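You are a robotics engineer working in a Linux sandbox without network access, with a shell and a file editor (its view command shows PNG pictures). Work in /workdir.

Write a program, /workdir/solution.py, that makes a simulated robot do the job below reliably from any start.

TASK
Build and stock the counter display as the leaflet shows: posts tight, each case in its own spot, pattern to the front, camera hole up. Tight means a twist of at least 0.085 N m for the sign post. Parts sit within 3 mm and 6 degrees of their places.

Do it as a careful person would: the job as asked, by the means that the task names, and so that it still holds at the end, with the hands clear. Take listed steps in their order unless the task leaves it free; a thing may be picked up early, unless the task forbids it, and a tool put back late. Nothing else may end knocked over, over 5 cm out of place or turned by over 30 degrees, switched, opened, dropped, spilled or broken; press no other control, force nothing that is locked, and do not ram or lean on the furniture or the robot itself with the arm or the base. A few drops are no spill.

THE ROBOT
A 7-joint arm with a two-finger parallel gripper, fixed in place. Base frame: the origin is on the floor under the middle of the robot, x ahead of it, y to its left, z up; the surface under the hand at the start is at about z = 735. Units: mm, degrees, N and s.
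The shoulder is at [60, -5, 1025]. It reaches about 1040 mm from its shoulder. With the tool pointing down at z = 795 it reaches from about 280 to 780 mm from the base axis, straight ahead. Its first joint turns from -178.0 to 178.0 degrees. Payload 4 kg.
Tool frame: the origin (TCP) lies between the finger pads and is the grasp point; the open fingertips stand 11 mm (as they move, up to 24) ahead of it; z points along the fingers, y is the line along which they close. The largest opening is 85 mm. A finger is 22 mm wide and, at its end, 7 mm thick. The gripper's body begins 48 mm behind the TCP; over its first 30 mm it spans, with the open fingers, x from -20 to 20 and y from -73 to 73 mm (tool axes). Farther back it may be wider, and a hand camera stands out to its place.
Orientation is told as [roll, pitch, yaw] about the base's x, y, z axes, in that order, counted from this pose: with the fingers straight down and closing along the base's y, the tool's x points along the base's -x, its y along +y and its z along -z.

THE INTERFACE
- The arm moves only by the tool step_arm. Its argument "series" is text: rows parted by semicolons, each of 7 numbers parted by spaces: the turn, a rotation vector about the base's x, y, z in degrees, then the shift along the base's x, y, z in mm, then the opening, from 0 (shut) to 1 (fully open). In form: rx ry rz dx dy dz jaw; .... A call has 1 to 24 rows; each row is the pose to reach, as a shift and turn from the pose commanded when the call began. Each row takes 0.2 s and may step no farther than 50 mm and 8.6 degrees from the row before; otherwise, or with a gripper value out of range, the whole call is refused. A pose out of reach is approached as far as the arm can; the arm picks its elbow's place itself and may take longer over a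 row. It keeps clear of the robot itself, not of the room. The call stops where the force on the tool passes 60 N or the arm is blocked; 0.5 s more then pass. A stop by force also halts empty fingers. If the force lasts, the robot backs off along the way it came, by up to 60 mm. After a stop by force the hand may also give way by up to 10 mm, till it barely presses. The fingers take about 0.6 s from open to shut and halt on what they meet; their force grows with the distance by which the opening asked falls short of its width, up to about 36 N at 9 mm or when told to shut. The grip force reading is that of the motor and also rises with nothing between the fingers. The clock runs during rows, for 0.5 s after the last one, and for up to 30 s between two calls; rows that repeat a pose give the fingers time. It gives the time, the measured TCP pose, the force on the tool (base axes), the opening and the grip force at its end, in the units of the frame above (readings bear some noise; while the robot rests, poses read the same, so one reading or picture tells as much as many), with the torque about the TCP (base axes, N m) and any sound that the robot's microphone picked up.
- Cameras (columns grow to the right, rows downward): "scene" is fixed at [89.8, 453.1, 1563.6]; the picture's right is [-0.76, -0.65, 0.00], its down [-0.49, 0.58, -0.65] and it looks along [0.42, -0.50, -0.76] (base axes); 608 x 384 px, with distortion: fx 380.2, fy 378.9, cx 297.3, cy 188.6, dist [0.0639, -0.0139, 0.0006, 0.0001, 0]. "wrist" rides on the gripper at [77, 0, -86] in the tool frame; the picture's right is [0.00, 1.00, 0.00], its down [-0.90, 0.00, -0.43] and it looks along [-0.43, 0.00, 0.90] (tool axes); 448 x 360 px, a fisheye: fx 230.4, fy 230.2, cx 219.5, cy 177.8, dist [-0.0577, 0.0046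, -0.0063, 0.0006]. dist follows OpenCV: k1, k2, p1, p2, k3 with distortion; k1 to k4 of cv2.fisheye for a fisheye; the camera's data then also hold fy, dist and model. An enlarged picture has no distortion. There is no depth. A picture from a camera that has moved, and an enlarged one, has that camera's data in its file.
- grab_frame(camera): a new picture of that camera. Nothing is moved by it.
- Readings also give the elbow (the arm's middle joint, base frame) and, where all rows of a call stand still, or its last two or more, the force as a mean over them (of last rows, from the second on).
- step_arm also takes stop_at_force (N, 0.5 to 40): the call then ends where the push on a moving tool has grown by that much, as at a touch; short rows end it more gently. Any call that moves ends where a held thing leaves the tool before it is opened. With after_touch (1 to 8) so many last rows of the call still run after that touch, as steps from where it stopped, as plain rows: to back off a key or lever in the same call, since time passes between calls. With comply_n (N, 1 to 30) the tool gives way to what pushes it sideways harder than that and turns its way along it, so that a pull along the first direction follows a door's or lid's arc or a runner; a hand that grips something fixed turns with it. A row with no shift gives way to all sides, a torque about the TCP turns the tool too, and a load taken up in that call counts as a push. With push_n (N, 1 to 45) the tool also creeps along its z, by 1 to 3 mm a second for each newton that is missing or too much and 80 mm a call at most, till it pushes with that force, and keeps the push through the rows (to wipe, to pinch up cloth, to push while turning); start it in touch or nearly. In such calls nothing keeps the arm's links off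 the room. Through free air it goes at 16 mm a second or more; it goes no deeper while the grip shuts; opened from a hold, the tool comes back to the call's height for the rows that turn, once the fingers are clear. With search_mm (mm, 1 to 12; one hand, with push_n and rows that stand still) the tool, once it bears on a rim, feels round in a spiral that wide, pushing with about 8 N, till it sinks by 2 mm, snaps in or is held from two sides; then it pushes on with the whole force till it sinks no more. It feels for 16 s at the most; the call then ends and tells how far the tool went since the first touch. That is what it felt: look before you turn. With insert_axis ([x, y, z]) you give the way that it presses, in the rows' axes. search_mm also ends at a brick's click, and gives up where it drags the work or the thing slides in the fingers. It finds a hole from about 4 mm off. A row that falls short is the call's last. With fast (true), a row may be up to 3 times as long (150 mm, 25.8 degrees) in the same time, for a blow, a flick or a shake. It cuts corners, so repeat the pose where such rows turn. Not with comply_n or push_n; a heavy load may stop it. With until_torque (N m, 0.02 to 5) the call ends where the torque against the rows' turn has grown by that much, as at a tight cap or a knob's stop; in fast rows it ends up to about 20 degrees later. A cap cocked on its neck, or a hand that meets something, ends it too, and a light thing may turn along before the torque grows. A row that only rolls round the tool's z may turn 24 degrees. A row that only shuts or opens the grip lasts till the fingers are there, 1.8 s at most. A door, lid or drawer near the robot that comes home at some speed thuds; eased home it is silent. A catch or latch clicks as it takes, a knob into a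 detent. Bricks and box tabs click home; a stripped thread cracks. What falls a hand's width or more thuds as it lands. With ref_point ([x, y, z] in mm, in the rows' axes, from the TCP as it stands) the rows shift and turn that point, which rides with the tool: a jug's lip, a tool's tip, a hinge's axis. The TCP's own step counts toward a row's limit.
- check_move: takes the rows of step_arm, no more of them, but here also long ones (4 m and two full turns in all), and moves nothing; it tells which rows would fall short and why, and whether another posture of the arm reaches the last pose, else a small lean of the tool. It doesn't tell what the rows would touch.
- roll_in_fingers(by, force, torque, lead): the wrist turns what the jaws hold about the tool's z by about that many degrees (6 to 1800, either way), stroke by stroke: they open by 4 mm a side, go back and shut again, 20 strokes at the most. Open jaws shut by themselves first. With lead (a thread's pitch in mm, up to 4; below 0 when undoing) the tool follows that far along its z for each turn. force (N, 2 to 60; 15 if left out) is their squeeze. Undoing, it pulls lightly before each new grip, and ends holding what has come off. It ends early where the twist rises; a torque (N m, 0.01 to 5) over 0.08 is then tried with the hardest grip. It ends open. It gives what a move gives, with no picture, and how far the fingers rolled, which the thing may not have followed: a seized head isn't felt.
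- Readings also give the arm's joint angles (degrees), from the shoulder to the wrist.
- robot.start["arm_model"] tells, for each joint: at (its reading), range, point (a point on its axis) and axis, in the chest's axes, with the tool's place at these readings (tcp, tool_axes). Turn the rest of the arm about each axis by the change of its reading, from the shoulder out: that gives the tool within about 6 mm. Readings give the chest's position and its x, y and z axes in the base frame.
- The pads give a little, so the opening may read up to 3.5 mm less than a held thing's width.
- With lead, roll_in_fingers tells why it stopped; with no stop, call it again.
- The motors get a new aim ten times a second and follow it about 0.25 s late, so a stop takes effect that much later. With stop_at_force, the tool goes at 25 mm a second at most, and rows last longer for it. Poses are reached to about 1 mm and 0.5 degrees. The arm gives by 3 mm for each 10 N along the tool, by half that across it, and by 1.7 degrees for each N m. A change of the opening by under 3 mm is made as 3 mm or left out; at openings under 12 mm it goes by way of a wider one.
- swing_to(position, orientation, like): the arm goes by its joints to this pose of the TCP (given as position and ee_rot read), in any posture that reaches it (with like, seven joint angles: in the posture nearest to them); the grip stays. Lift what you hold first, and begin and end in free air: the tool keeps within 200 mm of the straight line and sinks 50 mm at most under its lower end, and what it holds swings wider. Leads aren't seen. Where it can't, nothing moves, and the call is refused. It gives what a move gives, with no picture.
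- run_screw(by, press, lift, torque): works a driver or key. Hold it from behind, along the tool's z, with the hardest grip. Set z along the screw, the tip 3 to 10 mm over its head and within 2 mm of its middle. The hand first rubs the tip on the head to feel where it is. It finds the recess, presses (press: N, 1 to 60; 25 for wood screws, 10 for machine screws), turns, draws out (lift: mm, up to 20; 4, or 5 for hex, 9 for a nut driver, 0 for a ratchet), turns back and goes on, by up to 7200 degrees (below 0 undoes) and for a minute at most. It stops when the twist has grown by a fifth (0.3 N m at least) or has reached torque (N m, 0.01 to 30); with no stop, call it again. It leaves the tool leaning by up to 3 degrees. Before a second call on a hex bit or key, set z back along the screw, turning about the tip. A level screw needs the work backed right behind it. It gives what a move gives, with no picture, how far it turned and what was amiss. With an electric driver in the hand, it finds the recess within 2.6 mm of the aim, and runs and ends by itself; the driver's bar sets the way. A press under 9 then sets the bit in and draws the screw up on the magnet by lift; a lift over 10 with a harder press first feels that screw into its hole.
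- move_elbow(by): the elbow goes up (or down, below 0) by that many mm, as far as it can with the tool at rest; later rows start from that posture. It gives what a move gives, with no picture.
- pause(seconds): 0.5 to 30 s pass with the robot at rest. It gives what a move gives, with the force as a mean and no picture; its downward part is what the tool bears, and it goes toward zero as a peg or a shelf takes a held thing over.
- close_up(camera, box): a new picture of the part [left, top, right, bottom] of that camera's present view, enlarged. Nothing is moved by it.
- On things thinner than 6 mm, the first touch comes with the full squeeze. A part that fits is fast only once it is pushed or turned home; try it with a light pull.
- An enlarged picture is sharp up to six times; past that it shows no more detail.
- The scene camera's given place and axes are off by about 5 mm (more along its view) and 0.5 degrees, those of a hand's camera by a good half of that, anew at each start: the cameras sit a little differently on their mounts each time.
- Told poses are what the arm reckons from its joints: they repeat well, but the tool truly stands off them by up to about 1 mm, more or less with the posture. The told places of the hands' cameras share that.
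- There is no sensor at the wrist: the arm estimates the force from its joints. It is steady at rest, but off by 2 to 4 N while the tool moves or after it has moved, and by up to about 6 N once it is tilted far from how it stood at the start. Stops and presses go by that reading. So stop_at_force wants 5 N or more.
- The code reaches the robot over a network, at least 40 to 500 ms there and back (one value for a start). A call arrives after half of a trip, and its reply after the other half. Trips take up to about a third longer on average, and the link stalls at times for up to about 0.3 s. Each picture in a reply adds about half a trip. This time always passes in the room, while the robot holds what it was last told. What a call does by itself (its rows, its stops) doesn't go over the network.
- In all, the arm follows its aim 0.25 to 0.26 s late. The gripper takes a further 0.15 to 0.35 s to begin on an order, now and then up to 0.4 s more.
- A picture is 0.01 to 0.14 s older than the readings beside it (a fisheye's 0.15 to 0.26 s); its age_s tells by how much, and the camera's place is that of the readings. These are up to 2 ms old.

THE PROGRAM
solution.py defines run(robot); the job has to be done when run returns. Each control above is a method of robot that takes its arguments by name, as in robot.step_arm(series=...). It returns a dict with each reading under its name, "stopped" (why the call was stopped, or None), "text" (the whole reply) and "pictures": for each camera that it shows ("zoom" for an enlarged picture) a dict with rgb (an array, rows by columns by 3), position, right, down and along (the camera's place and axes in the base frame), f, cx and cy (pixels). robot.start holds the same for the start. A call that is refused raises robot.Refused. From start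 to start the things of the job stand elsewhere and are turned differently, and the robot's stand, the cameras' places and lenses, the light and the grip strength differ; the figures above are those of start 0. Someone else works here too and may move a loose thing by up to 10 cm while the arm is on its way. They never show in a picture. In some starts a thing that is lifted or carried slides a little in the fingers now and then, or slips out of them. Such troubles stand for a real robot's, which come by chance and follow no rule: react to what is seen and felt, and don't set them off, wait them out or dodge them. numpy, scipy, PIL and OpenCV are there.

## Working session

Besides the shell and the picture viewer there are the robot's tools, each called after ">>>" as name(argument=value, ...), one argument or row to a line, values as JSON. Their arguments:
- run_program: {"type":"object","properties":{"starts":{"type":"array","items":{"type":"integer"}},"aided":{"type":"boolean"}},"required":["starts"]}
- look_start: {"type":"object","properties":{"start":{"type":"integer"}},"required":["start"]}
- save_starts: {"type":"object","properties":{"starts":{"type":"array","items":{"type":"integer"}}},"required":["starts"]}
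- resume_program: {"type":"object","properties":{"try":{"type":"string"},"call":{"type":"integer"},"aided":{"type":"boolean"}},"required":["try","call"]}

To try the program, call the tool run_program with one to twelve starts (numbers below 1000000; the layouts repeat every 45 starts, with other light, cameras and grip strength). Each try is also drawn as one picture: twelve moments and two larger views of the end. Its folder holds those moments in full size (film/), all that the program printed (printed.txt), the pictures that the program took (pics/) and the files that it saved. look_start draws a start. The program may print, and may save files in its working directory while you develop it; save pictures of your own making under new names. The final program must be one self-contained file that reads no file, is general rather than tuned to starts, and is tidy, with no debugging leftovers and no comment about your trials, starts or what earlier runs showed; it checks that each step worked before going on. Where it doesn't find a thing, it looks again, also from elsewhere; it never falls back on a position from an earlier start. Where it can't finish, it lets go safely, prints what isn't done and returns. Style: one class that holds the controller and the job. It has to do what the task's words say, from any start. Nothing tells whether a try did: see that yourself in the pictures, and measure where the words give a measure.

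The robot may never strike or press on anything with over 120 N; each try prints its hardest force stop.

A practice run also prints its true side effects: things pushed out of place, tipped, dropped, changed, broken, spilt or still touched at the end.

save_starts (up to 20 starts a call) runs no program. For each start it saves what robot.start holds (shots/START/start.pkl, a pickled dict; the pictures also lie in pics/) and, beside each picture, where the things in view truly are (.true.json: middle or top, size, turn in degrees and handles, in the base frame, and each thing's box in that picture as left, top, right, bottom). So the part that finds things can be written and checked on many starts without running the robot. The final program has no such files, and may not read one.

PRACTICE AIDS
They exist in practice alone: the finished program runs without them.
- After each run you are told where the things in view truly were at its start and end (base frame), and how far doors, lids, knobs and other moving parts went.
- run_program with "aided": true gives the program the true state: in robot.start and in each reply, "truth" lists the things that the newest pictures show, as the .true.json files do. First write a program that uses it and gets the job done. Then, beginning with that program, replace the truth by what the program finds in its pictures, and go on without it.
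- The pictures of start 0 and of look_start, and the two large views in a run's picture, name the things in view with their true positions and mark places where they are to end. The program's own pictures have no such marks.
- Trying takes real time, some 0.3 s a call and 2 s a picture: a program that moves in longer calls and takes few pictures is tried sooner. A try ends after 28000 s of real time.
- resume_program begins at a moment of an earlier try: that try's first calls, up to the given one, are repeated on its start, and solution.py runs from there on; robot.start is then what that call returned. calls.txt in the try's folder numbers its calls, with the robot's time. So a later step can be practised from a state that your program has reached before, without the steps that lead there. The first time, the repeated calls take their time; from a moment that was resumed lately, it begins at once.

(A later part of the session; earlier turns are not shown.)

```bash
cd /workdir/dev/src; cat a_geom.py b_shapes.py c_vision.py
```

```text
"""Builds and stocks the counter display in the order of its leaflet.

The wrist camera is calibrated on the plinth. Every part is found by its colour and outline and is
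measured by laying a model of its edges on close-ups: before it is taken, in the hand just above
its seat, and after it is let go. Grips and routes are chosen against a box model of the bench.
Lengths are in mm and angles in degrees. A part's x runs along its length, its y to its back.
"""
from contextlib import suppress
from functools import partial
from itertools import product
from types import SimpleNamespace

import cv2
import numpy as np
from numpy.linalg import inv, norm
from scipy.optimize import least_squares, linear_sum_assignment
from scipy.sparse.csgraph import dijkstra
from scipy.spatial import ConvexHull
from scipy.spatial.transform import Rotation

DOWN = np.diag([-1.0, 1.0, -1.0, 1.0])
UP = np.array([0.0, 0.0, 1.0])
AXES = np.vstack([np.eye(3), -np.eye(3)])
UPPER_ARM, FOREARM, WRIST = 420.8, 314.3, 309.4
FULL_OPENING = 85.0
BENCH, MAT = 735.0, 741.0
BEVEL, GRAZE = 0.2, 0.07


# ---------------------------------------------------------------- poses and boxes

def pose(shift=(0, 0, 0), turn=(0, 0, 0)):
    """The 4 x 4 pose (or a stack of them) of a shift and a rotation vector."""
    shift, turn = np.broadcast_arrays(np.array(shift, float), np.array(turn, float))
    out = np.tile(np.eye(4), shift.shape[:-1] + (1, 1))
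    out[..., :3, :3] = Rotation.from_rotvec(np.radians(turn)).as_matrix()
    out[..., :3, 3] = shift
    return out


def turn_of(frame):
    return Rotation.from_matrix(frame[..., :3, :3]).as_rotvec(degrees=True)


def raised(frame, by):
    return pose((0, 0, by)) @ frame


def levelled(frame, height, top=0.0):
    """The pose stood upright at a height, under the point that lies so far up its z."""
    return pose((*apply(frame, top * UP)[:2], height), np.degrees(np.arctan2(frame[1, 0], frame[0, 0])) * UP)


def apply(frame, points):
    return np.asarray(points, float) @ frame[:3, :3].T + frame[:3, 3]


def unit(vectors):
    return vectors / (norm(vectors, axis=-1, keepdims=True) + 1e-12)


def dot(a, b):
    return (a * b).sum(-1)


def angle(a, b):
    return np.degrees(np.arccos(np.clip(dot(unit(a), unit(b)), -1, 1)))


def coordinates(tool, near):
    """Place, lean about x and y, and yaw of a tool pose; the yaw is counted nearest to near."""
    lean = unit(np.cross(-UP, tool[:3, 2])) * angle(-UP, tool[:3, 2])
    level = pose(turn=-lean) @ tool @ DOWN
    yaw = np.degrees(np.arctan2(level[1, 0], level[0, 0]))
    return np.r_[tool[:3, 3], lean[:2], yaw + 360 * round((near - yaw) / 360)]


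def tool_pose(coords):
    coords = np.array(coords, float)
    return pose(coords[..., :3], coords[..., 3:] * (1, 1, 0)) @ pose(turn=coords[..., 3:] * UP) @ DOWN


def box(low, high):
    """A box as five rows: its three axes, its middle and its half sides."""
    low, high = np.array(low, float), np.array(high, float)
    return np.vstack([np.eye(3), (low + high) / 2, np.abs(high - low) / 2])


def moved(frame, boxes):
    """The boxes as seen from outside a frame, or from outside each of a stack of frames."""
    frame = frame[..., None, :, :]
    rows = boxes[:, :4] @ np.swapaxes(frame[..., :3, :3], -1, -2)
    rows[..., 3, :] += frame[..., :3, 3]
    return np.concatenate([rows, np.broadcast_to(boxes[:, 4:], rows[..., :1, :].shape)], -2)


def lowest(frames, boxes):
    """For each frame, the height of the lowest corner of the boxes that ride on it."""
    riding = moved(frames, boxes)
    return (riding[..., 3, 2] - dot(np.abs(riding[..., :3, 2]), riding[..., 4, :])).min(-1)


def clearance(frames, moving, fixed, enough=25.0):
    """For each frame, the least gap between the boxes that ride on it and the fixed ones."""
    riding = moved(frames, moving)
    spans = [(np.abs(b[..., :3, :]) * b[..., 4, :, None]).sum(-2) for b in (riding, fixed)]
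    apart = np.abs(riding[:, :, None, 3] - fixed[:, 3]) - spans[0][:, :, None] - spans[1]
    frame, i, j = np.nonzero(apart.max(-1) < enough)
    a, b = riding[frame, i], fixed[j]
    crossed = np.cross(a[:, :3, None], b[:, None, :3]).reshape(-1, 9, 3)
    crossed = np.where(norm(crossed, axis=2, keepdims=True) > 1e-3, unit(crossed), UP)
    axes = np.concatenate([a[:, :3], b[:, :3], crossed], 1)
    gaps = np.abs(dot(axes, (a - b)[:, None, 3]))
    for side in (a, b):
        gaps -= dot(np.abs(axes @ np.swapaxes(side[:, :3], 1, 2)), side[:, None, 4])
    least = np.full(len(frames), enough)
    np.minimum.at(least, frame, gaps.max(1))
    return least


def hidden(points, eye, boxes, pad=0.0, behind_only=False):
    """Which points the boxes hide from the eye."""
    origin = dot(boxes[:, :3], (eye - boxes[:, 3])[:, None])
    ray = np.einsum('mij,nj->nmi', boxes[:, :3], points - eye) + 1e-9
    half = np.maximum(boxes[:, 4] + pad, 0.01)
    a, b = (-half - origin) / ray, (half - origin) / ray
    enter, leave = np.minimum(a, b).max(2), np.maximum(a, b).min(2)
    return ((enter < leave) & (enter > 0) & ((leave if behind_only else enter) < 1)).any(1)


# ---------------------------------------------------------------- the hand

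def fingertip(opening):
    """How far the fingertips stand ahead of the TCP."""
    return np.sqrt(57.5 ** 2 - (opening / 2 - 5.7) ** 2) - 33


def link(a, b, width, radius=6.0):
    """The box of a finger link between two joints given as (y, z)."""
    a, b = np.r_[0.0, a], np.r_[0.0, b]
    along = unit(b - a)
    half = width, radius, (norm(b - a) + radius) / 2
    return np.array([(1, 0, 0), np.cross(along, (1, 0, 0)), along, (a + b) / 2, half])


def drum(radius, low, high):
    bar = box((-radius, -0.41 * radius, low), (radius, 0.41 * radius, high))
    return list(moved(pose(turn=np.outer([0, 45, 90, 135], UP)), bar[None])[:, 0])


def hand_boxes(opening):
    """The gripper, its camera and the wrist in the tool frame."""
    pad, tip = opening / 2, fingertip(opening)
    knuckle = (pad + 25.2, tip - 50.5)
    crank = (np.interp(opening, (0, 12, 24, 85), (55, 57.5, 59.5, 62)),
             np.interp(opening, (0, 12, 24, 85), (-63, -66, -70, -87)))
    finger = np.array([box((-11, pad, tip - 37.5), (11, pad + 7, tip)),
                       box((-7.5, pad + 7, tip - 46), (7.5, pad + 13.3, tip - 6.5)),
                       link((pad + 8, tip - 38), knuckle, 13), link(knuckle, crank, 13),
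                       link(crank, (30.6, -93), 17.5), link((13.2, -77.5), (pad + 7.5, tip - 44), 19.5)])
    body = [box((-14, -28, -70), (14, 28, -48)), box((-26, -42, -102), (26, 42, -70)),
            box((-52, -17, -120), (0, 17, -84)), box((0, -15, -130), (55, 15, -98)),
            box((62, -14, -120), (98, 14, -82)), box((0, -47, -180), (77, 47, -142))]
    return np.array([*finger, *moved(pose(turn=(0, 0, 180)), finger), *body,
                     *drum(38, -142, -100), *drum(46, -260, -142), box((-60, -60, -360), (60, 60, -260))])


# ---------------------------------------------------------------- the parts

def oblong(x, y, z, at=(0, 0)):
    return np.array([(-x, -y, z), (x, -y, z), (x, y, z), (-x, y, z)], float) + (*at, 0)


def ring(radius, z, at=(0, 0), sides=24):
    turns = np.arange(sides) * 2 * np.pi / sides
    return np.c_[at[0] + radius * np.cos(turns), at[1] + radius * np.sin(turns), np.full(sides, z)]


def block(x, y, low, high, at=(0, 0)):
    return np.vstack([oblong(x, y, low, at), oblong(x, y, high, at)])


def rod(at, *profile):
    return np.vstack([ring(radius, z, at) for radius, z in profile])


def pin(x, y, foot):
    return rod((x, y), (3, foot), (3, foot + 5), (1.9, foot + 7))


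def socket(x, y):
    """The rim of a hole for a pin in the underside of a part."""
    return ring(3.6, 0, (x, y))[::-1]


def rounded(x, low, high, radius, y, inset=0.0):
    """An upright oblong with round corners."""
    turns = np.radians(np.arange(0, 91, 15))
    arc = (radius - inset) * np.c_[np.cos(turns), np.sin(turns)]
    top = np.vstack([arc + (x - radius, 0), (arc * (-1, 1))[::-1] - (x - radius, 0)])
    rim = np.vstack([top + (0, high - radius), (0, low + radius) - top])
    return np.c_[rim[:, 0], np.full(len(rim), y), rim[:, 1]]


def solid_edges(points):
    hull = ConvexHull(points)
    normals = hull.equations[:, :3]
    return [(*points[np.intersect1d(hull.simplices[i], hull.simplices[j])], normals[i], normals[j])
            for i, near in enumerate(hull.neighbors) for j in near
            if i < j and normals[i] @ normals[j] < 0.9999]


def notch(x, low, high):
    """The cut for the buttons in a side of a case, which is open to the back."""
    return np.array([(x, -2, low), (x, 5.7, low), (x, 5.7, high), (x, -2, high)])[::int(np.sign(x))]


def shape(solids, details=(), openings=(), notches=(), step=2.0, most=200, bulk=None, graze=0.0, **facts):
    """A model: boxes round its convex solids, and points on its edges with both face normals."""
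    edges = [edge for points in (*solids, *details) for edge in solid_edges(points)]
    for loop in (*openings, *notches):
        face = unit(np.cross(loop[1] - loop[0], loop[2] - loop[1]))
        edges += [(a, b, face, face) for a, b in zip(loop, np.roll(loop, 1, 0))]
    samples, lines, owed = [], [], 0.0
    for line, (a, b, one, other) in enumerate(edges):
        count, owed = divmod(owed + min(norm(b - a) / step, most), 1)
        samples += [(a + (b - a) * (k + 0.5) / count, unit(b - a), one, other) for k in range(int(count))]
        lines += [line] * int(count)
    samples, lines = np.array(samples), np.array(lines)
    for x, _, z in (loop.T for loop in notches):
        points = samples[:, 0]
        cut = (np.abs(points[:, :2] - (x[0], 5.7)).max(1) < 0.1) & (z.min() < points[:, 2]) & (points[:, 2] < z.max())
        samples, lines = samples[~cut], lines[~cut]
    solids = solids if bulk is None else [*solids, bulk]
    boxes = np.array([box(points.min(0), points.max(0)) for points in (*solids, *details)])
    every = np.vstack(solids)
    corners = np.array(list(product(*zip(every.min(0), every.max(0)))))
    return SimpleNamespace(edges=samples, lines=lines, boxes=boxes[:len(solids)], pins=boxes[len(solids):],
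                           corners=corners, step=step, graze=graze, **facts)


def resting(model, top):
    """The pose in which a model lies on the origin with one of its axes up and its longer side along x."""
    frame = pose(turn=(np.cross(top, UP) if top[2] == 0 else AXES[0]) * angle(top, UP))
    frame = pose(turn=90 * UP * np.argmax(np.ptp(apply(frame, model.corners), axis=0)[:2])) @ frame
    corners = apply(frame, model.corners)
    return pose(-np.r_[corners.mean(0)[:2], corners[:, 2].min()]) @ frame


def end_for_end(model, frames):
    """The poses, and those in which a model fills the same space turned by half a turn."""
    middle = pose(model.corners.mean(0))
    return [frame @ flip for frame in frames for flip in middle @ pose(turn=180 * np.eye(4, 3)) @ inv(middle)]


SIDES = (-1, 1)
COLUMNS = (-100.4, 0.0, 100.4)
HOLDER_PINS = [x + 28 * side for x in COLUMNS for side in SIDES]
FRONT_ROW, BACK_ROW, POST_ROW, CARD_ROW = -30.0, 28.0, 71.0, -68.0
RACK_ROWS = range(-125, 126, 50)
RISER_X, POST_X, CARD_X, CORNER = 150.4, 85.0, 75.0, 12.0
RISER_TOP, SHELF_TOP, HOLDER_FLOOR, SHOULDER, SLOT_DEPTH = 60.0, 10.0, 8.0, 235.0, 10.0

SHAPES = {
    'plinth': shape(
        [block(160, 85, -18, 0)],
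        [pin(x, FRONT_ROW, 0) for x in HOLDER_PINS]
        + [pin(RISER_X * i, BACK_ROW + 13 * j, 0) for i, j in product(SIDES, SIDES)]
        + [rod((POST_X * i, POST_ROW), (3, 0), (3, 13), (2.3, 14)) for i in SIDES],
        [oblong(30.7, 2, 0, (CARD_X * i, CARD_ROW)) for i in SIDES], step=3.0, face=(160, 85, 0)),
    'slot': shape([block(30.7, 2, -SLOT_DEPTH, 0)], step=1.5),
    'tray': shape([block(100, 100, -16, 0)], step=3.0, face=(100, 100, 0)),
    'rack': shape([block(54, 145, -21, 0)], [], [oblong(43.5, 6.2, 0, (0, y)) for y in RACK_ROWS],
                  step=3.0, face=(54, 145, 0)),
    'post': shape(
        [rod((0, 0), (6.9, 16), (6.9, SHOULDER)), rod((0, 0), (3, SHOULDER), (3, SHOULDER + 19), (1.2, SHOULDER + 22))],
        [], [ring(8.8, 16)], step=0.8, most=30, face=(7, 7, SHOULDER), bulk=block(9, 9, 0, 16)),
    'riser': shape([block(23, 9, 0, RISER_TOP)], [pin(13 * i, 0, RISER_TOP) for i in SIDES],
                   [socket(13 * i, 0) for i in SIDES], step=1.5, face=(23, 9, RISER_TOP)),
    'shelf': shape(
        [block(160, 22.75, 0, SHELF_TOP)], [pin(x, 0, SHELF_TOP) for x in HOLDER_PINS],
        [rim for i, j in product(SIDES, SIDES)
         for rim in (ring(3.6, SHELF_TOP, (RISER_X * i, 13 * j)), socket(RISER_X * i, 13 * j))],
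        face=(160, 23, SHELF_TOP)),
    'holder': shape([block(47.3, 11.9, 0, 26)], [], [oblong(43.8, 6.65, 26), socket(-28, 0), socket(28, 0)],
                    face=(47.3, 12, 26)),
    'sign': shape(
        [block(77.5, 2.5, 0, 50)] + [rod((POST_X * i, 0), (7.5, 0), (7.5, 30)) for i in SIDES], [],
        [ring(4, 30, (POST_X * i, 0)) for i in SIDES], face=(77.5, 2.5, 50)),
    'case': shape(
        [np.vstack([rounded(42.7, 0, 149, CORNER, y, inset)
                    for y, inset in ((5.7, 0), (-1.2, 0), (-3, 0.35), (-4.4, 1.3), (-5.35, 2.8), (-5.7, 4.5))])],
        [], [ring(3, 149, (-9.4, 0))], [notch(-42.7, 108.5, 127), notch(42.7, 98.5, 125)],
        graze=GRAZE, face=(42.7, 5.7, 149)),
    'card': shape([block(30, 1.5, 0, 46)], step=1.5, face=(30, 1.5, 46)),
}

# Bounds of log(red / green) and log(blue / green).
TINTS = {'wood': (0.1, 0.48, -0.75, -0.15), 'purple': (0.12, 1.2, 0.1, 1.2), 'white': (-0.12, 0.12, -0.15, 0.15),
         'orange': (0.5, 1.6, -3.0, -0.17), 'yellow': (-0.05, 0.4, -3.0, -0.75), 'red': (0.55, 2.5, -0.45, 0.15),
         'green': (-3.0, -0.3, -2.0, -0.22), 'teal': (-3.0, -0.3, -0.2, 0.22), 'blue': (-3.0, 0.1, 0.28, 3.0),
         None: (-9.0, 9.0, -9.0, 9.0)}


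# ---------------------------------------------------------------- pictures

def project(view, points):
    local = apply(inv(view.camera), points)
    off = np.hypot(local[..., 0], local[..., 1]) + 1e-9
    if view.dist is None:
        scale = 1 / np.maximum(local[..., 2], 1e-3)
    else:
        slant = np.arctan2(off, local[..., 2])
        bent = np.minimum(slant, 1.2) ** 2
        scale = slant * np.polyval(np.r_[view.dist[::-1], 1], bent) / off
    return view.centre + view.focal * local[..., :2] * scale[..., None]


def inside(view, pixels, margin=3):
    return ((pixels > margin) & (pixels < np.array(view.image.shape[1::-1]) - 1 - margin)).all(-1)


def sample(image, pixels):
    return cv2.remap(image, np.clip(pixels, -9, 999).astype(np.float32), None, cv2.INTER_CUBIC,
                     borderMode=cv2.BORDER_REPLICATE)


def tinted(colours, name):
    red, green, blue = np.moveaxis(np.log(np.maximum(colours, 0) + 8), -1, 0)
    r0, r1, b0, b1 = TINTS[name]
    return (r0 < red - green) & (red - green < r1) & (b0 < blue - green) & (blue - green < b1) & (green > 3.4)


def favour(view, colour):
    """How much an edge counts at each pixel: most beside the colour that is looked for."""
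    if colour not in view.maps:
        wanted = cv2.morphologyEx(tinted(view.image, colour).astype(np.float32), cv2.MORPH_OPEN, np.ones((2, 2)))
        view.maps[colour] = 0.25 + 0.75 * cv2.dilate(wanted, np.ones((7, 7)))
    return view.maps[colour]


def plan_view(view, level, middle, reach, cell):
    """The picture as it would lie on a level plane, and where it covers that plane."""
    ticks = np.arange(-round(reach / cell), round(reach / cell) + 1) * cell
    x, y = np.meshgrid(middle[0] + ticks, middle[1] + ticks)
    pixels = project(view, np.dstack([x, y, np.full_like(x, level)]))
    return sample(view.image, pixels), inside(view, pixels, 1)


def spot(view, face, colour, foot, middle, reach, count):
    """Likely poses of an upright part, from the colour and the four sides of its top face."""
    cell = float(np.clip(face[1] / 8, 1.3, 3.0))
    image, covered = plan_view(view, foot + face[2], middle, reach + face[0], cell)
    image = cv2.GaussianBlur(image, (0, 0), 0.7)
    slopes = [cv2.Sobel(np.log(np.maximum(image, 0) + 25), -1, *d) / 8 for d in ((1, 0), (0, 1))]
    layers = np.dstack([dot(slopes[0], slopes[0]), dot(slopes[1], slopes[1]), dot(*slopes), tinted(image, colour)])
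    layers = (layers * covered[..., None]).astype(np.float32)
    size, mid = len(layers), len(layers) // 2
    long, short = round(face[0] / cell), round(face[1] / cell)
    peaks = []
    for yaw in np.arange(0, 180, np.clip(130 / long, 2.5, 6)):
        back = cv2.getRotationMatrix2D((mid, mid), float(yaw), 1.0)
        xx, yy, xy, tint = cv2.split(cv2.warpAffine(layers, back, (size, size)))
        c, s = back[0, :2]
        along = np.sqrt(np.abs(c * c * xx + s * s * yy + 2 * c * s * xy))
        across = np.sqrt(np.abs(xx + yy - along ** 2))
        sides = []
        for own, other, axis, offset, span in ((along, across, 1, long, (1, 2 * short - 1)),
                                               (across, along, 0, short, (2 * long - 1, 1))):
            edge = np.maximum(own - 1.5 * other, 0)
            edge = cv2.blur(cv2.dilate(edge / (edge + 0.03), np.ones((3, 3))), span)
            sides += [np.roll(edge, offset * side, axis) for side in SIDES]
        score = (np.prod(np.array(sides) + 0.1, 0) ** 0.25 - 0.1) * cv2.blur(tint, (2 * long - 1, 2 * short - 1))
        for row, column in np.argwhere((score == cv2.dilate(score, np.ones((7, 7)))) & (score > 0.22)):
            place = back[:, :2].T @ (column - mid, row - mid) * cell
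            peaks.append((score[row, column], *(place + middle[:2]), yaw))
    found = []
    for _, x, y, yaw in sorted(peaks, reverse=True):
        if len(found) < count and all(norm(other[:2, 3] - (x, y)) > face[1] + 3 for other in found):
            found.append(pose((x, y, foot), yaw * UP))
    return found


def edge_profiles(view, points, tangents, reach, colour):
    """Edge strength in the picture across each model edge, and the way in which a point's pixel moves."""
    pixels = project(view, points)
    along = unit(project(view, points + 0.05 * tangents) - pixels)
    across = along[:, ::-1] * (1, -1)
    slope = np.stack([dot(project(view, points + 0.05 * axis) - pixels, across) / 0.05 for axis in np.eye(3)], 1)
    ticks = np.arange(-2 * reach - 3, 2 * reach + 4) / 2
    line = pixels[:, None] + ticks[:, None] * across[:, None]
    colours = np.mean([sample(view.image, line + k * along[:, None]) for k in (-2, -0.7, 0.7, 2)], 0)
    strength = norm(colours[:, 4:] - colours[:, :-4], axis=2) / 2
    left, mid, right = strength[:, :-2], strength[:, 1:-1], strength[:, 2:]
    peak = (mid >= left) & (mid > right) & (mid > 1.8) & inside(view, line[:, 3:-3], 1)
    offsets = ticks[3:-3] + 0.25 * (left - right) / np.minimum(left - 2 * mid + right, -1e-6)
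    return peak * mid * sample(favour(view, colour), line[:, 3:-3]) ** 2, offsets, slope


def nearest_edges(view, points, tangents, gate, colour):
    """For each model point: how far off (mm) the picture's edge lies, which way, and how surely."""
    scale = view.focal[0] / norm(points - view.camera[:3, 3], axis=1)
    gates = np.maximum(gate * scale, 1.3)
    peaks, offsets, slope = edge_profiles(view, points, tangents, int(gates.max() * 1.5) + 1, colour)
    votes = np.sqrt(peaks) * np.exp(-(offsets / gates[:, None]) ** 2) * (np.abs(offsets) < 1.5 * gates[:, None])
    best = np.arange(len(points)), votes.argmax(1)
    gain = norm(slope, axis=1)
    trust = (votes[best] > 0) * peaks[best] / (peaks[best] + 3) / (0.12 ** 2 + (0.3 / gain) ** 2)
    return offsets[best] / gain, slope / gain[:, None], trust, gates / gain


def leverage(frame, points, directions):
    """How far the points move along their directions for each shift and turn of a frame."""
    local = directions @ frame[:3, :3]
    return np.c_[local, np.radians(np.cross(apply(inv(frame), points), local))]


def rarity(rows, weights):
    """What each point counts for by how few others tell what it tells."""
    rare = weights * dot(rows @ inv(rows.T @ (rows * weights[:, None]) + 0.01 * np.eye(rows.shape[1])), rows)
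    return rare / rare.sum()


def importance(rows, weights):
    """What each point counts for: half by its length of edge, half by its rarity."""
    return (weights / weights.sum() + rarity(rows, weights)) / 2


def robust_step(rows, offsets, trust, gates, lines, so_far, spread):
    """The least-squares step that brings the edges together, heedless of stray matches.

    Light on a bevel shifts a whole edge, so the points of one line are allowed a common error.
    """
    step, prior = np.zeros(len(spread)), 1 / np.array(spread, float) ** 2
    table, owner = np.c_[rows, offsets], np.eye(lines.max() + 1)[lines]
    for power in (1, 1, 2, 2):
        weights = trust / (1 + (2.5 * (rows @ step - offsets) / gates) ** 2) ** power
        weighted = table * weights[:, None]
        common = owner.T @ weighted
        sums = table.T @ weighted - common.T @ (common / (weights @ owner + BEVEL ** -2)[:, None])
        step = np.linalg.solve(sums[:-1, :-1] + np.diag(prior), sums[:-1, -1] - prior * so_far)
    return step


def edge_maps(view, radius, colour):
    """For each of eight directions, the strongest edge of that direction within a radius of each pixel."""
    if 0 not in view.maps:
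        dx, dy = (cv2.Sobel(view.image, -1, *d) / 8 for d in ((1, 0), (0, 1)))
        xx, yy, xy = dot(dx, dx), dot(dy, dy), dot(dx, dy)
        turns = np.arange(8, dtype=np.float32)[:, None, None] * np.float32(np.pi / 4)
        across = np.sqrt(np.abs((xx + yy - (xx - yy) * np.cos(turns)) / 2 - xy * np.sin(turns)))
        strength = np.maximum(across - np.roll(across, 4, 0) - 0.5, 0)
        view.maps[0] = strength / (strength + 5)
    if (radius, colour) not in view.maps:
        square = np.ones((2 * (radius // 2) + 1,) * 2)
        view.maps[radius, colour] = np.array([cv2.GaussianBlur(cv2.dilate(layer, square), (0, 0), radius / 2)
                                              for layer in view.maps[0] * favour(view, colour)])
    return view.maps[radius, colour]


def edge_score(view, points, tangents, frame, spread, colour):
    """A function that tells how well each of many moves, in units of the spread, puts the points on edges."""
    points, tangents = points[::len(points) // 350 + 1], tangents[::len(points) // 350 + 1]
    pixels = project(view, points)
    along = unit(project(view, points + 0.05 * tangents) - pixels)
    layers = np.rint(np.arctan2(along[:, 1], along[:, 0]) * 8 / np.pi).astype(int) % 8
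    motion = np.array([project(view, apply(frame @ pose(step[:3], step[3:]) @ inv(frame), points)) - pixels
                       for step in np.diag(spread) / 10]) * 10
    scale = np.sqrt((motion ** 2).sum(axis=(0, 2)).mean())
    counts = importance(dot(motion, along[:, ::-1] * (1, -1)).T, np.full(len(points), 0.01 / len(points)))

    def score(tries, width):
        maps = edge_maps(view, 2 ** int(np.clip(np.log2(0.4 * width * scale), 0, 4)), colour)
        at = np.clip(np.rint(pixels + np.tensordot(tries, motion, 1)), 0, np.array(maps.shape[:0:-1]) - 1).astype(int)
        return maps[layers, at[..., 1], at[..., 0]] @ counts

    return score


def wide_step(scores):
    """The move that scores best, out of many tried in ever narrower clouds."""
    chance, best = np.random.default_rng(0), np.zeros((1, 6))
    for width in (1.3, 0.6, 0.3, 0.15, 0.07):
        tries = np.vstack([best, best[chance.integers(len(best), size=1500)] + width * chance.normal(size=(1500, 6))])
        merit = np.mean([score(tries, width) for score in scores], 0) - 0.003 * dot(tries, tries)
        best = tries[np.argsort(-merit)[:int(200 * width)]]
    return best[0]
```

```bash
cd /workdir/dev/src; cat d_job.py e_class.py
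```

```text
# ---------------------------------------------------------------- the job

def handling(depth, entry, shallower=(0,), turns=(0, 180), yaws=(0, 180), offsets=(0,), leans=(0,), cants=(0,),
             shorts=(0.4,), pick_cants=(0,), squeeze=12.0, play=9.0, bias=0.0, dip=0.0, wobble=0.4,
             aside=0.0, sag=18.0):
    """How a kind of part may be held and set down.

    depth, shallower: how far the fingertips reach below its top, and how much less will do.
    entry: how far above its seat it meets its pins or slot.
    turns: the ways round in which it fits. yaws, offsets, leans: of the hand on the part.
    cants, shorts: how far it may be tipped, and how far above its seat it may be, when it is let go.
    play: how far short of that it may stop and still be safe in its seat.
    bias: how far behind the middle of its slot it enters best. dip: how far the end under the camera leads.
    wobble: how far it may tip or twist between the pads. aside: how far in front of its seat it is first measured.
    sag: the room that is kept under it on its way, in case it slides.
    """
    return SimpleNamespace(**locals())


def both_ways(*values):
    return (0, *values, *(-value for value in values))


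HANDLING = {
    'post': handling(36, 14, shallower=(0, -70), turns=range(0, 360, 15), yaws=range(0, 360, 30),
                     leans=(*both_ways(6, 12, 18), -45)),
    'riser': handling(20, 7, yaws=(0, 90, 180, 270), leans=(*both_ways(10, 20), -45)),
    'shelf': handling(8.3, 7, shallower=(0, 3), offsets=both_ways(12, 24, 50, 80), leans=both_ways(6), pick_cants=both_ways(3, 6)),
    'holder': handling(20, 7, shallower=(0, 7), offsets=both_ways(12, 24), leans=both_ways(7, 14, 22),
                       cants=both_ways(4, 8, 10, 12)),
    'sign': handling(22, 22, turns=(0,), leans=both_ways(8, 16), aside=22.0, sag=4.0),
    'case': handling(22, 18, turns=(0,), offsets=(33,), leans=both_ways(7, 14, 21), cants=both_ways(2, 3.5, 5, 6),
                     shorts=(1, 5), play=3.5, bias=-0.7, dip=4.5, wobble=2.0, aside=28.0, sag=24.0),
    'card': handling(16, SLOT_DEPTH, turns=(0,), yaws=(90, 270), leans=both_ways(17, 22, 28, 36, 44),
                     cants=both_ways(3, 6), shorts=(1.5,), squeeze=2.0, sag=8.0),
}


def leaflet():
    """The leaflet's steps: kind, colour, seat on the plinth, and the earlier steps whose parts carry it."""
    steps = []

    def entry(kind, colour, place, on=(), yaw=0):
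        return SimpleNamespace(kind=kind, colour=colour, seat=pose(place, yaw * UP), on=list(on),
                               part=None, done=kind == 'slot', tries=TRIES, turned=0.0)

    def add(*facts, **more):
        steps.append(entry(*facts, **more))
        return steps[-1]

    deck = RISER_TOP + SHELF_TOP
    posts = [add('post', None, (POST_X * side, POST_ROW, 0)) for side in SIDES]
    risers = [add('riser', 'white', (RISER_X * side, BACK_ROW, 0), yaw=90) for side in SIDES]
    shelf = add('shelf', 'wood', (0, BACK_ROW, RISER_TOP), risers)
    back = [add('holder', 'purple', (x, BACK_ROW, deck), [shelf]) for x in COLUMNS]
    front = [add('holder', 'purple', (x, FRONT_ROW, 0)) for x in COLUMNS]
    add('sign', 'purple', (0, POST_ROW, SHOULDER), posts)
    for holder, colour in zip(back + front, CASE_COLOURS):
        add('case', colour, holder.seat[:3, 3] + HOLDER_FLOOR * UP, [holder])
    for side, colour in zip(SIDES, ('yellow', 'red')):
        slot = entry('slot', None, (CARD_X * side, CARD_ROW, 0))
        add('card', colour, slot.seat[:3, 3] - SLOT_DEPTH * UP, [slot])
    return steps


CASE_COLOURS = ('teal', 'orange', 'yellow', 'white', 'blue', 'green')
# What the tray holds, on its own pins and in its own slots.
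TRAY = [('post', None, pose((-80, 60, 0))), ('post', None, pose((-20, 60, 0))),
        ('sign', 'purple', pose((60, 0, 0), -90 * UP)),
        ('card', 'yellow', pose((-55, -75, -SLOT_DEPTH))), ('card', 'red', pose((-55, -25, -SLOT_DEPTH)))]
RACK = [('case', None, pose((0, y, -15))) for y in RACK_ROWS]
LOOSE = {'shelf': ('wood', 1), 'riser': ('white', 2), 'holder': ('purple', 6)}
# How far a part may be off from where it is expected: shifts and turns in its own frame.
SPREADS = {'post': (1, 1, 0.7, 0.7, 0.7, 0.01), 'sign': (1.5, 1.5, 1, 1.5, 0.2, 1), 'card': (1.5, 1.5, 1, 4, 0.2, 1),
           'case': (1.5, 1.5, 0.8, 2, 0.1, 1), 'riser': (2, 2, 2, 2, 2, 2), 'shelf': (2, 2, 1.5, 0.3, 0.5, 1),
           'holder': (2.5, 2.5, 3, 2.5, 2.5, 2)}
STAND_SPREAD, SEATED = (1.5, 1.5, 0.5, 0.03, 0.03, 0.5), (1, 1, 0.4, 0.05, 0.05, 0.7)
# For a fallen part: how widely a round searches, what share of edges fits by chance, and how many poses it keeps.
FALLEN_ROUNDS = ((1.0, 0.5, 8), (0.7, 0.55, 3), (0.3, 0.65, 1))
PATCHES = [*product((300, 0, -300), [-120], [0]), *product((-300, 0, 300), [160], [0])]
TRIES = 7
LET_GO = 7.0
PITCH, TIGHT = 1.25, 0.125
NUDGES = [(0, 0), (0, 0), (0, -0.9), (0, 0.9), (1.2, 0), (-1.2, 0), (0, -1.7), (0, 1.7), (2.5, 0), (-2.5, 0)]
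PARKING = list(product(range(-240, 241, 60), (-140, -180)))
# How far a held part may have slid down and swung, the likeliest first.
SLIDES = sorted(product(range(0, 29, 7), both_ways(3, 6, 10, 15)), key=lambda slide: slide[0] + 2 * abs(slide[1]))
HARD = 150.0
STEADY = 100.0
SURVEY_LEVEL = 1100.0
LOOK_LEANS = [(0, 0)] + [lean for by in (15, -15, 30, -30) for lean in ((by, 0), (0, by))]
GOOD_FIT, FAIR_FIT, SURE_FIT, CLEAR_FIT = 0.6, 0.68, 0.76, 0.82


class DisplayBuilder:
    """The controller and the job. A step that goes wrong raises RuntimeError and is tried again."""

    def __init__(self, robot):
        self.robot = robot
        self.reading = robot.start
        self.opening = FULL_OPENING
        self.steps = leaflet()
        self.parts = []
        self.plinth = self.tray = self.rack = self.held = None
        self.deck = MAT + 18
        self.grip = self.source = np.eye(4)
        self.width = 0.0
        self.misses = []
        self.upset = self.reviewed = False
        self.keep_out = [box((-1500, -1500, 0), (1500, 1500, MAT))]
        points = np.array(robot.start['arm_model']['point'])
        self.shoulder = robot.start['chest position'] + np.r_[points[0, :2], points[1, 2]] @ robot.start['chest axes']
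        self.keep_out.append(box(self.shoulder - (50, 50, 400), self.shoulder + 50))
        self.mount_error = np.eye(4)
        self.lens = self.as_view(robot.start['pictures']['wrist'])
        self.mount = inv(self.tool) @ self.lens.camera

    # ------------------------------------------------------------ the arm

    @property
    def tool(self):
        turn = Rotation.from_euler('xyz', self.reading['ee_rot'], degrees=True).as_rotvec(degrees=True)
        return pose(self.reading['position'], turn) @ DOWN

    def bearing(self, points):
        offset = points - self.shoulder
        return np.degrees(np.arctan2(offset[..., 1], offset[..., 0]))

    def posture(self, tools):
        """Joint angles with the elbow up, and the strain: 0 for an easy pose, over 1 for one out of reach."""
        pointing = tools[..., :3, 2]
        wrist = tools[..., :3, 3] - WRIST * pointing
        line, reach = unit(wrist - self.shoulder), norm(wrist - self.shoulder, axis=-1, keepdims=True)
        out = np.clip((UPPER_ARM ** 2 - FOREARM ** 2 + reach ** 2) / (2 * reach), -UPPER_ARM, UPPER_ARM)
        upper = out * line + np.sqrt(UPPER_ARM ** 2 - out ** 2) * unit(UP - line * line[..., 2:])
        fore = wrist - self.shoulder - upper
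        bend = angle(fore, pointing)
        roll = np.degrees(np.arctan2(dot(fore, tools[..., :3, 1]), dot(fore, tools[..., :3, 0])))
        pitch = angle(upper, UP) * np.sign(dot(upper[..., :2], line[..., :2]))
        joints = np.stack([self.bearing(wrist), pitch, 0 * bend, angle(upper, fore), 0 * bend, bend, roll], -1)
        reach = reach[..., 0]
        strain = np.max([(258 - reach) / 20, (reach - 700) / 28, (bend - 104) / 10, (np.abs(roll) - 155) / 18], 0)
        return joints, np.maximum(strain, 0)

    def unwound(self, tool, roll=None):
        """A tool pose's coordinates, with the yaw counted as the last joint has to turn for it."""
        joints = self.posture(tool)[0]
        return coordinates(tool, joints[0] + 180 + (joints[6] if roll is None else roll))

    def here(self):
        return self.unwound(self.tool, self.reading['joint angles'][6])

    def command(self, name, **arguments):
        try:
            self.reading = getattr(self.robot, name)(**arguments)
        except self.robot.Refused as refusal:
            raise RuntimeError(f'{name} was refused: {refusal}') from None
        stop = self.reading['stopped']
        if self.held is not None and (self.reading['grip_width'] < self.opening + 0.8 or 'left the tool' in (stop or '')):
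            self.held.pose, self.held.lost = self.tool @ self.grip, True
            self.held = None
            raise RuntimeError('the part slipped out')
        return stop

    def send(self, shifts, turns, **options):
        rows = [(*turn, *shift, self.opening / FULL_OPENING) for shift, turn in zip(shifts, turns)]
        return self.command('step_arm', series=';'.join(' '.join(f'{v:.3f}' for v in row) for row in rows), **options)

    def follow(self, start, goal, pace, **options):
        """Goes straight from one set of coordinates to another, at about pace mm a row. Tells what stopped it."""
        rows = max(norm((goal - start)[:3]) / pace, norm((goal - start)[3:]) / min(5.0, 0.4 * pace))
        legs = int(rows / 21) + 1
        share = np.linspace(0, 1, int(rows / legs) + 2)
        if not options:
            share = share ** 2 * (3 - 2 * share)
        for leg in range(legs):
            tools = tool_pose(start + np.outer((leg + np.r_[share, 1, 1]) / legs, goal - start))
            stop = self.send(tools[1:, :3, 3] - tools[0, :3, 3], turn_of(tools[1:] @ inv(tools[0])), **options)
            if stop:
                return stop
        return None

    def slide(self, goal, pace=8.0, **options):
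        """A short straight move. Tells what stopped it."""
        start = self.here()
        return self.follow(start, coordinates(goal, start[5]), pace, **options)

    def move(self, goal, pace=8.0):
        """A short straight move that nothing should stop."""
        stop = self.slide(goal, pace)
        if stop:
            raise RuntimeError(f'a move was stopped: {stop}')

    def trim(self, goal):
        """Comes down to a pose, always by the same run-up, until the lag of the joints is allowed for."""
        point = (0, 0, 0) if self.held is None else self.grip[:3, 3]
        aside = unit(np.cross(UP, goal[:3, 3] - self.shoulder))
        run_up = np.outer((1.5, 1.5, 0, 0, 0, 0, 0, 0), aside) + np.outer((8, 8, 7, 5, 3, 1.5, 0, 0), UP)
        self.move(raised(goal, 8))
        for repeat in range(5):
            miss = apply(goal, point) - apply(self.tool, point)
            if repeat and norm(miss[:2]) < 0.35:
                break
            stop = self.send(miss + run_up, 0 * run_up)
            if stop:
                raise RuntimeError(f'a move was stopped: {stop}')

    def sink(self, goal, pace, force):
        """Goes down to a pose, or until a touch, with no turn. Tells how far above it the tool stays."""
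        point = (0, 0, 0) if self.held is None else self.grip[:3, 3]
        way = apply(goal, point) - apply(self.tool, point)
        shares = np.r_[np.linspace(0, 1, min(int(norm(way) / pace), 21) + 2)[1:], 1]
        self.send(np.outer(shares, way), np.zeros((len(shares), 3)), stop_at_force=force)
        return (self.tool - goal)[2, 3]

    def set_jaws(self, opening):
        self.opening = float(np.clip(opening, 0, FULL_OPENING))
        self.send(np.zeros((2, 3)), np.zeros((2, 3)))

    # ------------------------------------------------------------ routes

    def obstacles(self, *but):
        boxes = [moved(part.pose, part.shape.boxes) for part in self.parts
                 if not any(part is other for other in but)]
        return np.concatenate([self.keep_out, *boxes])

    def load(self):
        """The boxes that ride on the tool: the hand, and what it holds, also as that would hang after a slide."""
        hand = hand_boxes(self.reading['grip_width'])
        if self.held is None:
            return hand
        sagged = self.grip @ pose(-HANDLING[self.held.kind].sag * (self.tool @ self.grip)[2, :3])
        return np.concatenate([hand, *moved(np.array([self.grip, sagged]), self.held.shape.boxes)])

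    def waypoints(self, start, goal):
        """The two ends, points over them and nearer to the arm, and points before the display."""
        points = [start, goal]
        places = [] if self.plinth is None else apply(self.plinth.pose, list(product((-260, 0, 260), (-130, -200), [0])))
        places = [np.r_[place[:2], max(start[2], goal[2]) + rise] for place in places for rise in (0, 60, 160)]
        for end, rise, pull in product((start, goal), (0, 25, 50, 90, 140, 200, 270, 350), (0, 80)):
            places.append(end[:3] + rise * UP + pull * unit((self.shoulder - end[:3]) * (1, 1, 0)))
        points += [np.r_[place, (start + share * (goal - start))[3:]] for place in places for share in (0, 0.5, 1)]
        points = np.array(points)
        return points[np.sort(np.unique(points.round(1), axis=0, return_index=True)[1])]

    def best_route(self, start, goal):
        """The corners of the cheapest free way, or None. A leg is checked only once a way wants to use it."""
        load, obstacles = self.load(), self.obstacles(self.held)
        ends = tool_pose([start, goal])
        end_gaps = clearance(ends, load, obstacles)
        least_gap = min(4.0, end_gaps.min() - 0.5)
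        most_strain = max(1.0, self.posture(ends)[1].max() + 0.05)

        def tolls(coords):
            tools = tool_pose(coords)
            gaps, strain = clearance(tools, load, obstacles), self.posture(tools)[1]
            allowed = (gaps >= least_gap) & (strain <= most_strain)
            return np.where(allowed, 0.15 * (25 - gaps) ** 2 + 300 * np.maximum(-gaps, 0) + 15 * strain ** 2, np.inf)

        points = self.waypoints(start, goal)
        points = points[np.isfinite(tolls(points))]
        lengths = norm((points[:, None] - points) * (1, 1, 1, 3, 3, 1), axis=2)
        costs = 25 + lengths * (1.1 + np.add.outer(*[tolls(points)] * 2) / 40)
        checked, best, best_cost = set(), None, np.inf
        for turn in range(1500 if end_gaps[1] > -3 else 0):
            totals, before = dijkstra(costs, indices=1, return_predecessors=True)
            if totals[0] >= best_cost or (best is not None and turn > 80):
                break
            way = [0]
            while way[-1] != 1:
                way.append(before[way[-1]])
            for a, b in {tuple(sorted(leg)) for leg in zip(way, way[1:])} - checked:
                toll = tolls(np.linspace(points[a], points[b], int(lengths[a, b] / 10) + 2)).sum()
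                costs[a, b] = costs[b, a] = 25 + lengths[a, b] + toll
                checked.add((a, b))
            if costs[way[:-1], way[1:]].sum() < best_cost - 1e-6:
                best, best_cost = points[way], costs[way[:-1], way[1:]].sum() - 1e-6
        return best

    def travel(self, goal):
        """Goes to a pose by a route that keeps the hand and what it holds clear of the bench."""
        start, goal = self.here(), self.unwound(goal)
        if norm(goal - start) < 0.3:
            return
        way = self.best_route(start, goal)
        if way is None:
            raise RuntimeError('there is no free route')
        for corner in way[1:]:
            stop = self.follow(coordinates(self.tool, start[5]), corner, 30.0 if self.held is None else 18.0)
            if stop:
                raise RuntimeError(f'the way was stopped: {stop}')
            start = corner
            if abs(self.reading['joint angles'][2]) > 30 and abs(self.reading['joint angles'][6]) < 140:
                self.command('move_elbow', by=150)

    def raise_elbow(self):
        """Rises over the bench and takes up the posture that the planning assumes."""
        self.move(raised(self.tool, max(0.0, SURVEY_LEVEL + 20 - self.tool[2, 3])), 25.0)
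        bearing = float(self.bearing(self.tool[:3, 3]))
        for aside, reach, roll in product((0, 20, -20), (400, 450), (0, 60, -60, 120, -120)):
            if abs(self.reading['joint angles'][2]) < 20 and self.reading['joint angles'][1] > 0:
                return
            place = apply(pose(self.shoulder, (bearing + aside) * UP), (reach, 0, SURVEY_LEVEL + 20 - self.shoulder[2]))
            yaw = (bearing + aside + roll) % 360 - 180
            with suppress(RuntimeError):
                self.command('swing_to', position=place.tolist(), orientation=[0.0, 0.0, yaw],
                             like=self.posture(tool_pose((*place, 0, 0, yaw)))[0].tolist())

    # ------------------------------------------------------------ looking

    def as_view(self, picture):
        left, _, right = np.linalg.svd(np.c_[picture['right'], picture['down'], picture['along']])
        told = pose(picture['position'])
        told[:3, :3] = left @ right
        return SimpleNamespace(
            tool=self.tool, told=told, camera=told @ self.mount_error, centre=np.array([picture['cx'], picture['cy']]),
            focal=np.array([picture['f'], picture.get('fy', picture['f'])]),
            dist=np.array(picture['dist']) if picture.get('model') == 'fisheye' else None,
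            image=cv2.GaussianBlur(np.asarray(picture['rgb'], np.float32), (0, 0), 0.7), maps={},
            hand=moved(self.tool, hand_boxes(self.reading['grip_width'])))

    def wide_view(self):
        return self.as_view(self.robot.grab_frame(camera='wrist')['pictures']['wrist'])

    def close_view(self, points, margin=10):
        """A close-up that takes in the points."""
        self.lens.camera = self.tool @ self.mount @ self.mount_error
        pixels = project(self.lens, points)
        size = np.array(self.lens.image.shape[1::-1])
        half = np.clip(np.ptp(np.clip(pixels, 0, size), axis=0).max() / 2 + margin, 38, 125)
        middle = np.clip((pixels.min(0) + pixels.max(0)) / 2, half + 1, size - half - 1)
        frame = np.r_[middle - half, middle + half].astype(int).tolist()
        return self.as_view(self.robot.close_up(camera='wrist', box=frame)['pictures']['zoom'])

    def vantage(self, point, distance, used=(), level=0.0, subject=None):
        """A free pose nearby from which the camera looks down on a point, away from the used poses."""
        eye_in_tool, obstacles = self.mount[:3, 3], self.obstacles(self.held)
        options = []
        for yaw, lean, stretch in product(range(0, 360, 30), LOOK_LEANS, (1, 1.2, 1.5, 1.9)):
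            tool = tool_pose((0, 0, 0, *lean, yaw))
            sight = pose(turn=(0, -10, 0))[:3, 2] * distance * stretch
            tool[:3, 3] = point - tool[:3, :3] @ (eye_in_tool + sight)
            options.append((tool, 0.6 * norm(lean) + 40 * (stretch - 1)))
        tools, costs = map(np.array, zip(*options))
        joints, strain = self.posture(tools)
        eyes = (tools @ self.mount)[:, :3, 3]
        costs += 0.08 * np.abs(joints[:, 6] - self.reading['joint angles'][6]) + 0.3 * angle(eyes - point, UP)
        costs += 30 * strain ** 2 + 1e3 * (strain > 0.8) + 1e3 * (tools[:, 2, 3] < level)
        costs += 1e3 * (clearance(tools, self.load(), obstacles) < 20)
        costs += 60 * hidden(eyes, point + 5 * UP, self.obstacles(self.held, subject), 4.0)
        for other in used:
            costs += np.maximum(30 - angle(eyes - point, (other @ self.mount)[:3, 3] - point), 0) * 3
        if costs.min() >= 1e3:
            raise RuntimeError('there is no place to look from')
        return tools[costs.argmin()]

    def outline(self, view, members, change):
        """Points, tangents, weights and line numbers of the members' edges that the view shows."""
        eye, found, strangers = view.camera[:3, 3], [], self.obstacles(*members)[1:]
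        for number, part in enumerate(members):
            frame, edges = change @ part.pose, part.shape.edges
            sight = unit(apply(inv(frame), eye) - edges[:, 0])
            one, other, fold = dot(sight, edges[:, 2]), dot(sight, edges[:, 3]), dot(edges[:, 2], edges[:, 3])
            rim = (one > part.shape.graze) ^ (other > part.shape.graze)
            facing = np.where((fold < 0.8) | (fold > 0.99999), np.maximum(one, other) > GRAZE, rim)
            edges, lines = edges[facing], part.shape.lines[facing] * len(members) + number
            points = apply(frame, edges[:, 0])
            shown = inside(view, project(view, points), 5) & ~hidden(points, eye, view.hand, 1.0)
            shown &= ~hidden(points, eye, moved(frame, part.shape.boxes), -0.2, True)
            others = [moved(change @ other.pose, other.shape.boxes) for other in members if other is not part]
            shown &= ~hidden(points, eye, np.concatenate([strangers, *others]), -0.7)
            found.append(np.c_[points, edges[:, 1] @ frame[:3, :3].T, 0 * lines + part.shape.step / 15, lines][shown])
        found = np.vstack(found)
        stride = len(found) // 700 + 1
        return found[::stride, :3], found[::stride, 3:6], found[::stride, 6] * stride, found[::stride, 7]

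    def fit(self, views, members, spread, about=None, search=True):
        """The move that lays the members' edges on the views, and the share of the edges that it found.

        The edges of a held part count by what they tell of a slide between the pads.
        """
        frame = members[0].pose if about is None else about
        spread, total = np.array(spread, float), np.zeros(6)
        colour = members[0].colour if len(members) == 1 and members[0].colour != 'wood' else None
        back = inv(frame)
        outlines = [(view, *self.outline(view, members, np.eye(4))[:2]) for view in views if search]
        scores = [edge_score(*outline, frame, spread, colour) for outline in outlines if len(outline[1]) > 12]
        if scores:
            total = wide_step(scores) * spread
        change = frame @ pose(total[:3], total[3:]) @ back
        outlines = [(view, inv(change), *self.outline(view, members, change)) for view in views]
        outlines = [outline for outline in outlines if len(outline[2]) > 12]
        if not outlines:
            return np.eye(4), 0.0
        lines = np.concatenate([outline[5] * len(outlines) + k for k, outline in enumerate(outlines)])
        lines = np.unique(lines, return_inverse=True)[1]
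        for gate in (1.6, 1.0, 0.7, 0.5, 0.5):
            matches = []
            for view, undo, points, tangents, weights, _ in outlines:
                points, tangents = apply(change @ undo, points), tangents @ (change @ undo)[:3, :3].T
                offsets, directions, trust, gates = nearest_edges(view, points, tangents, gate, colour)
                matches.append((leverage(change @ frame, points, directions), offsets, trust * weights, gates))
            rows, offsets, trust, gates = map(np.concatenate, zip(*matches))
            total += robust_step(rows, offsets, trust, gates, lines, total, spread)
            change = frame @ pose(total[:3], total[3:]) @ back
        weights = np.concatenate([outline[4] for outline in outlines])
        counts = rarity(rows[:, ::2], weights) if members[0] is self.held else importance(rows, weights)
        return change, float(counts @ ((trust > 0) & (np.abs(offsets) < 0.8 * gates)))

    def family(self, part):
        """The part and all that it carries."""
        return [part] + [member for other in self.parts if other.carrier is part for member in self.family(other)]

    def shift(self, part, change):
        for member in self.family(part):
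            member.pose = change @ member.pose

    def measure(self, part, views, *spreads, least=GOOD_FIT, search=True):
        """Brings a part's pose up to date if the views show it, searching ever wider while the fit is poor."""
        change, share = np.eye(4), -1.0
        for spread in spreads:
            if share < CLEAR_FIT:
                wider = self.fit(views, [part], spread, search=search)
                change, share = wider if wider[1] > share + 0.06 else (change, share)
        if share >= least:
            self.shift(part, change)
        return share >= least
```

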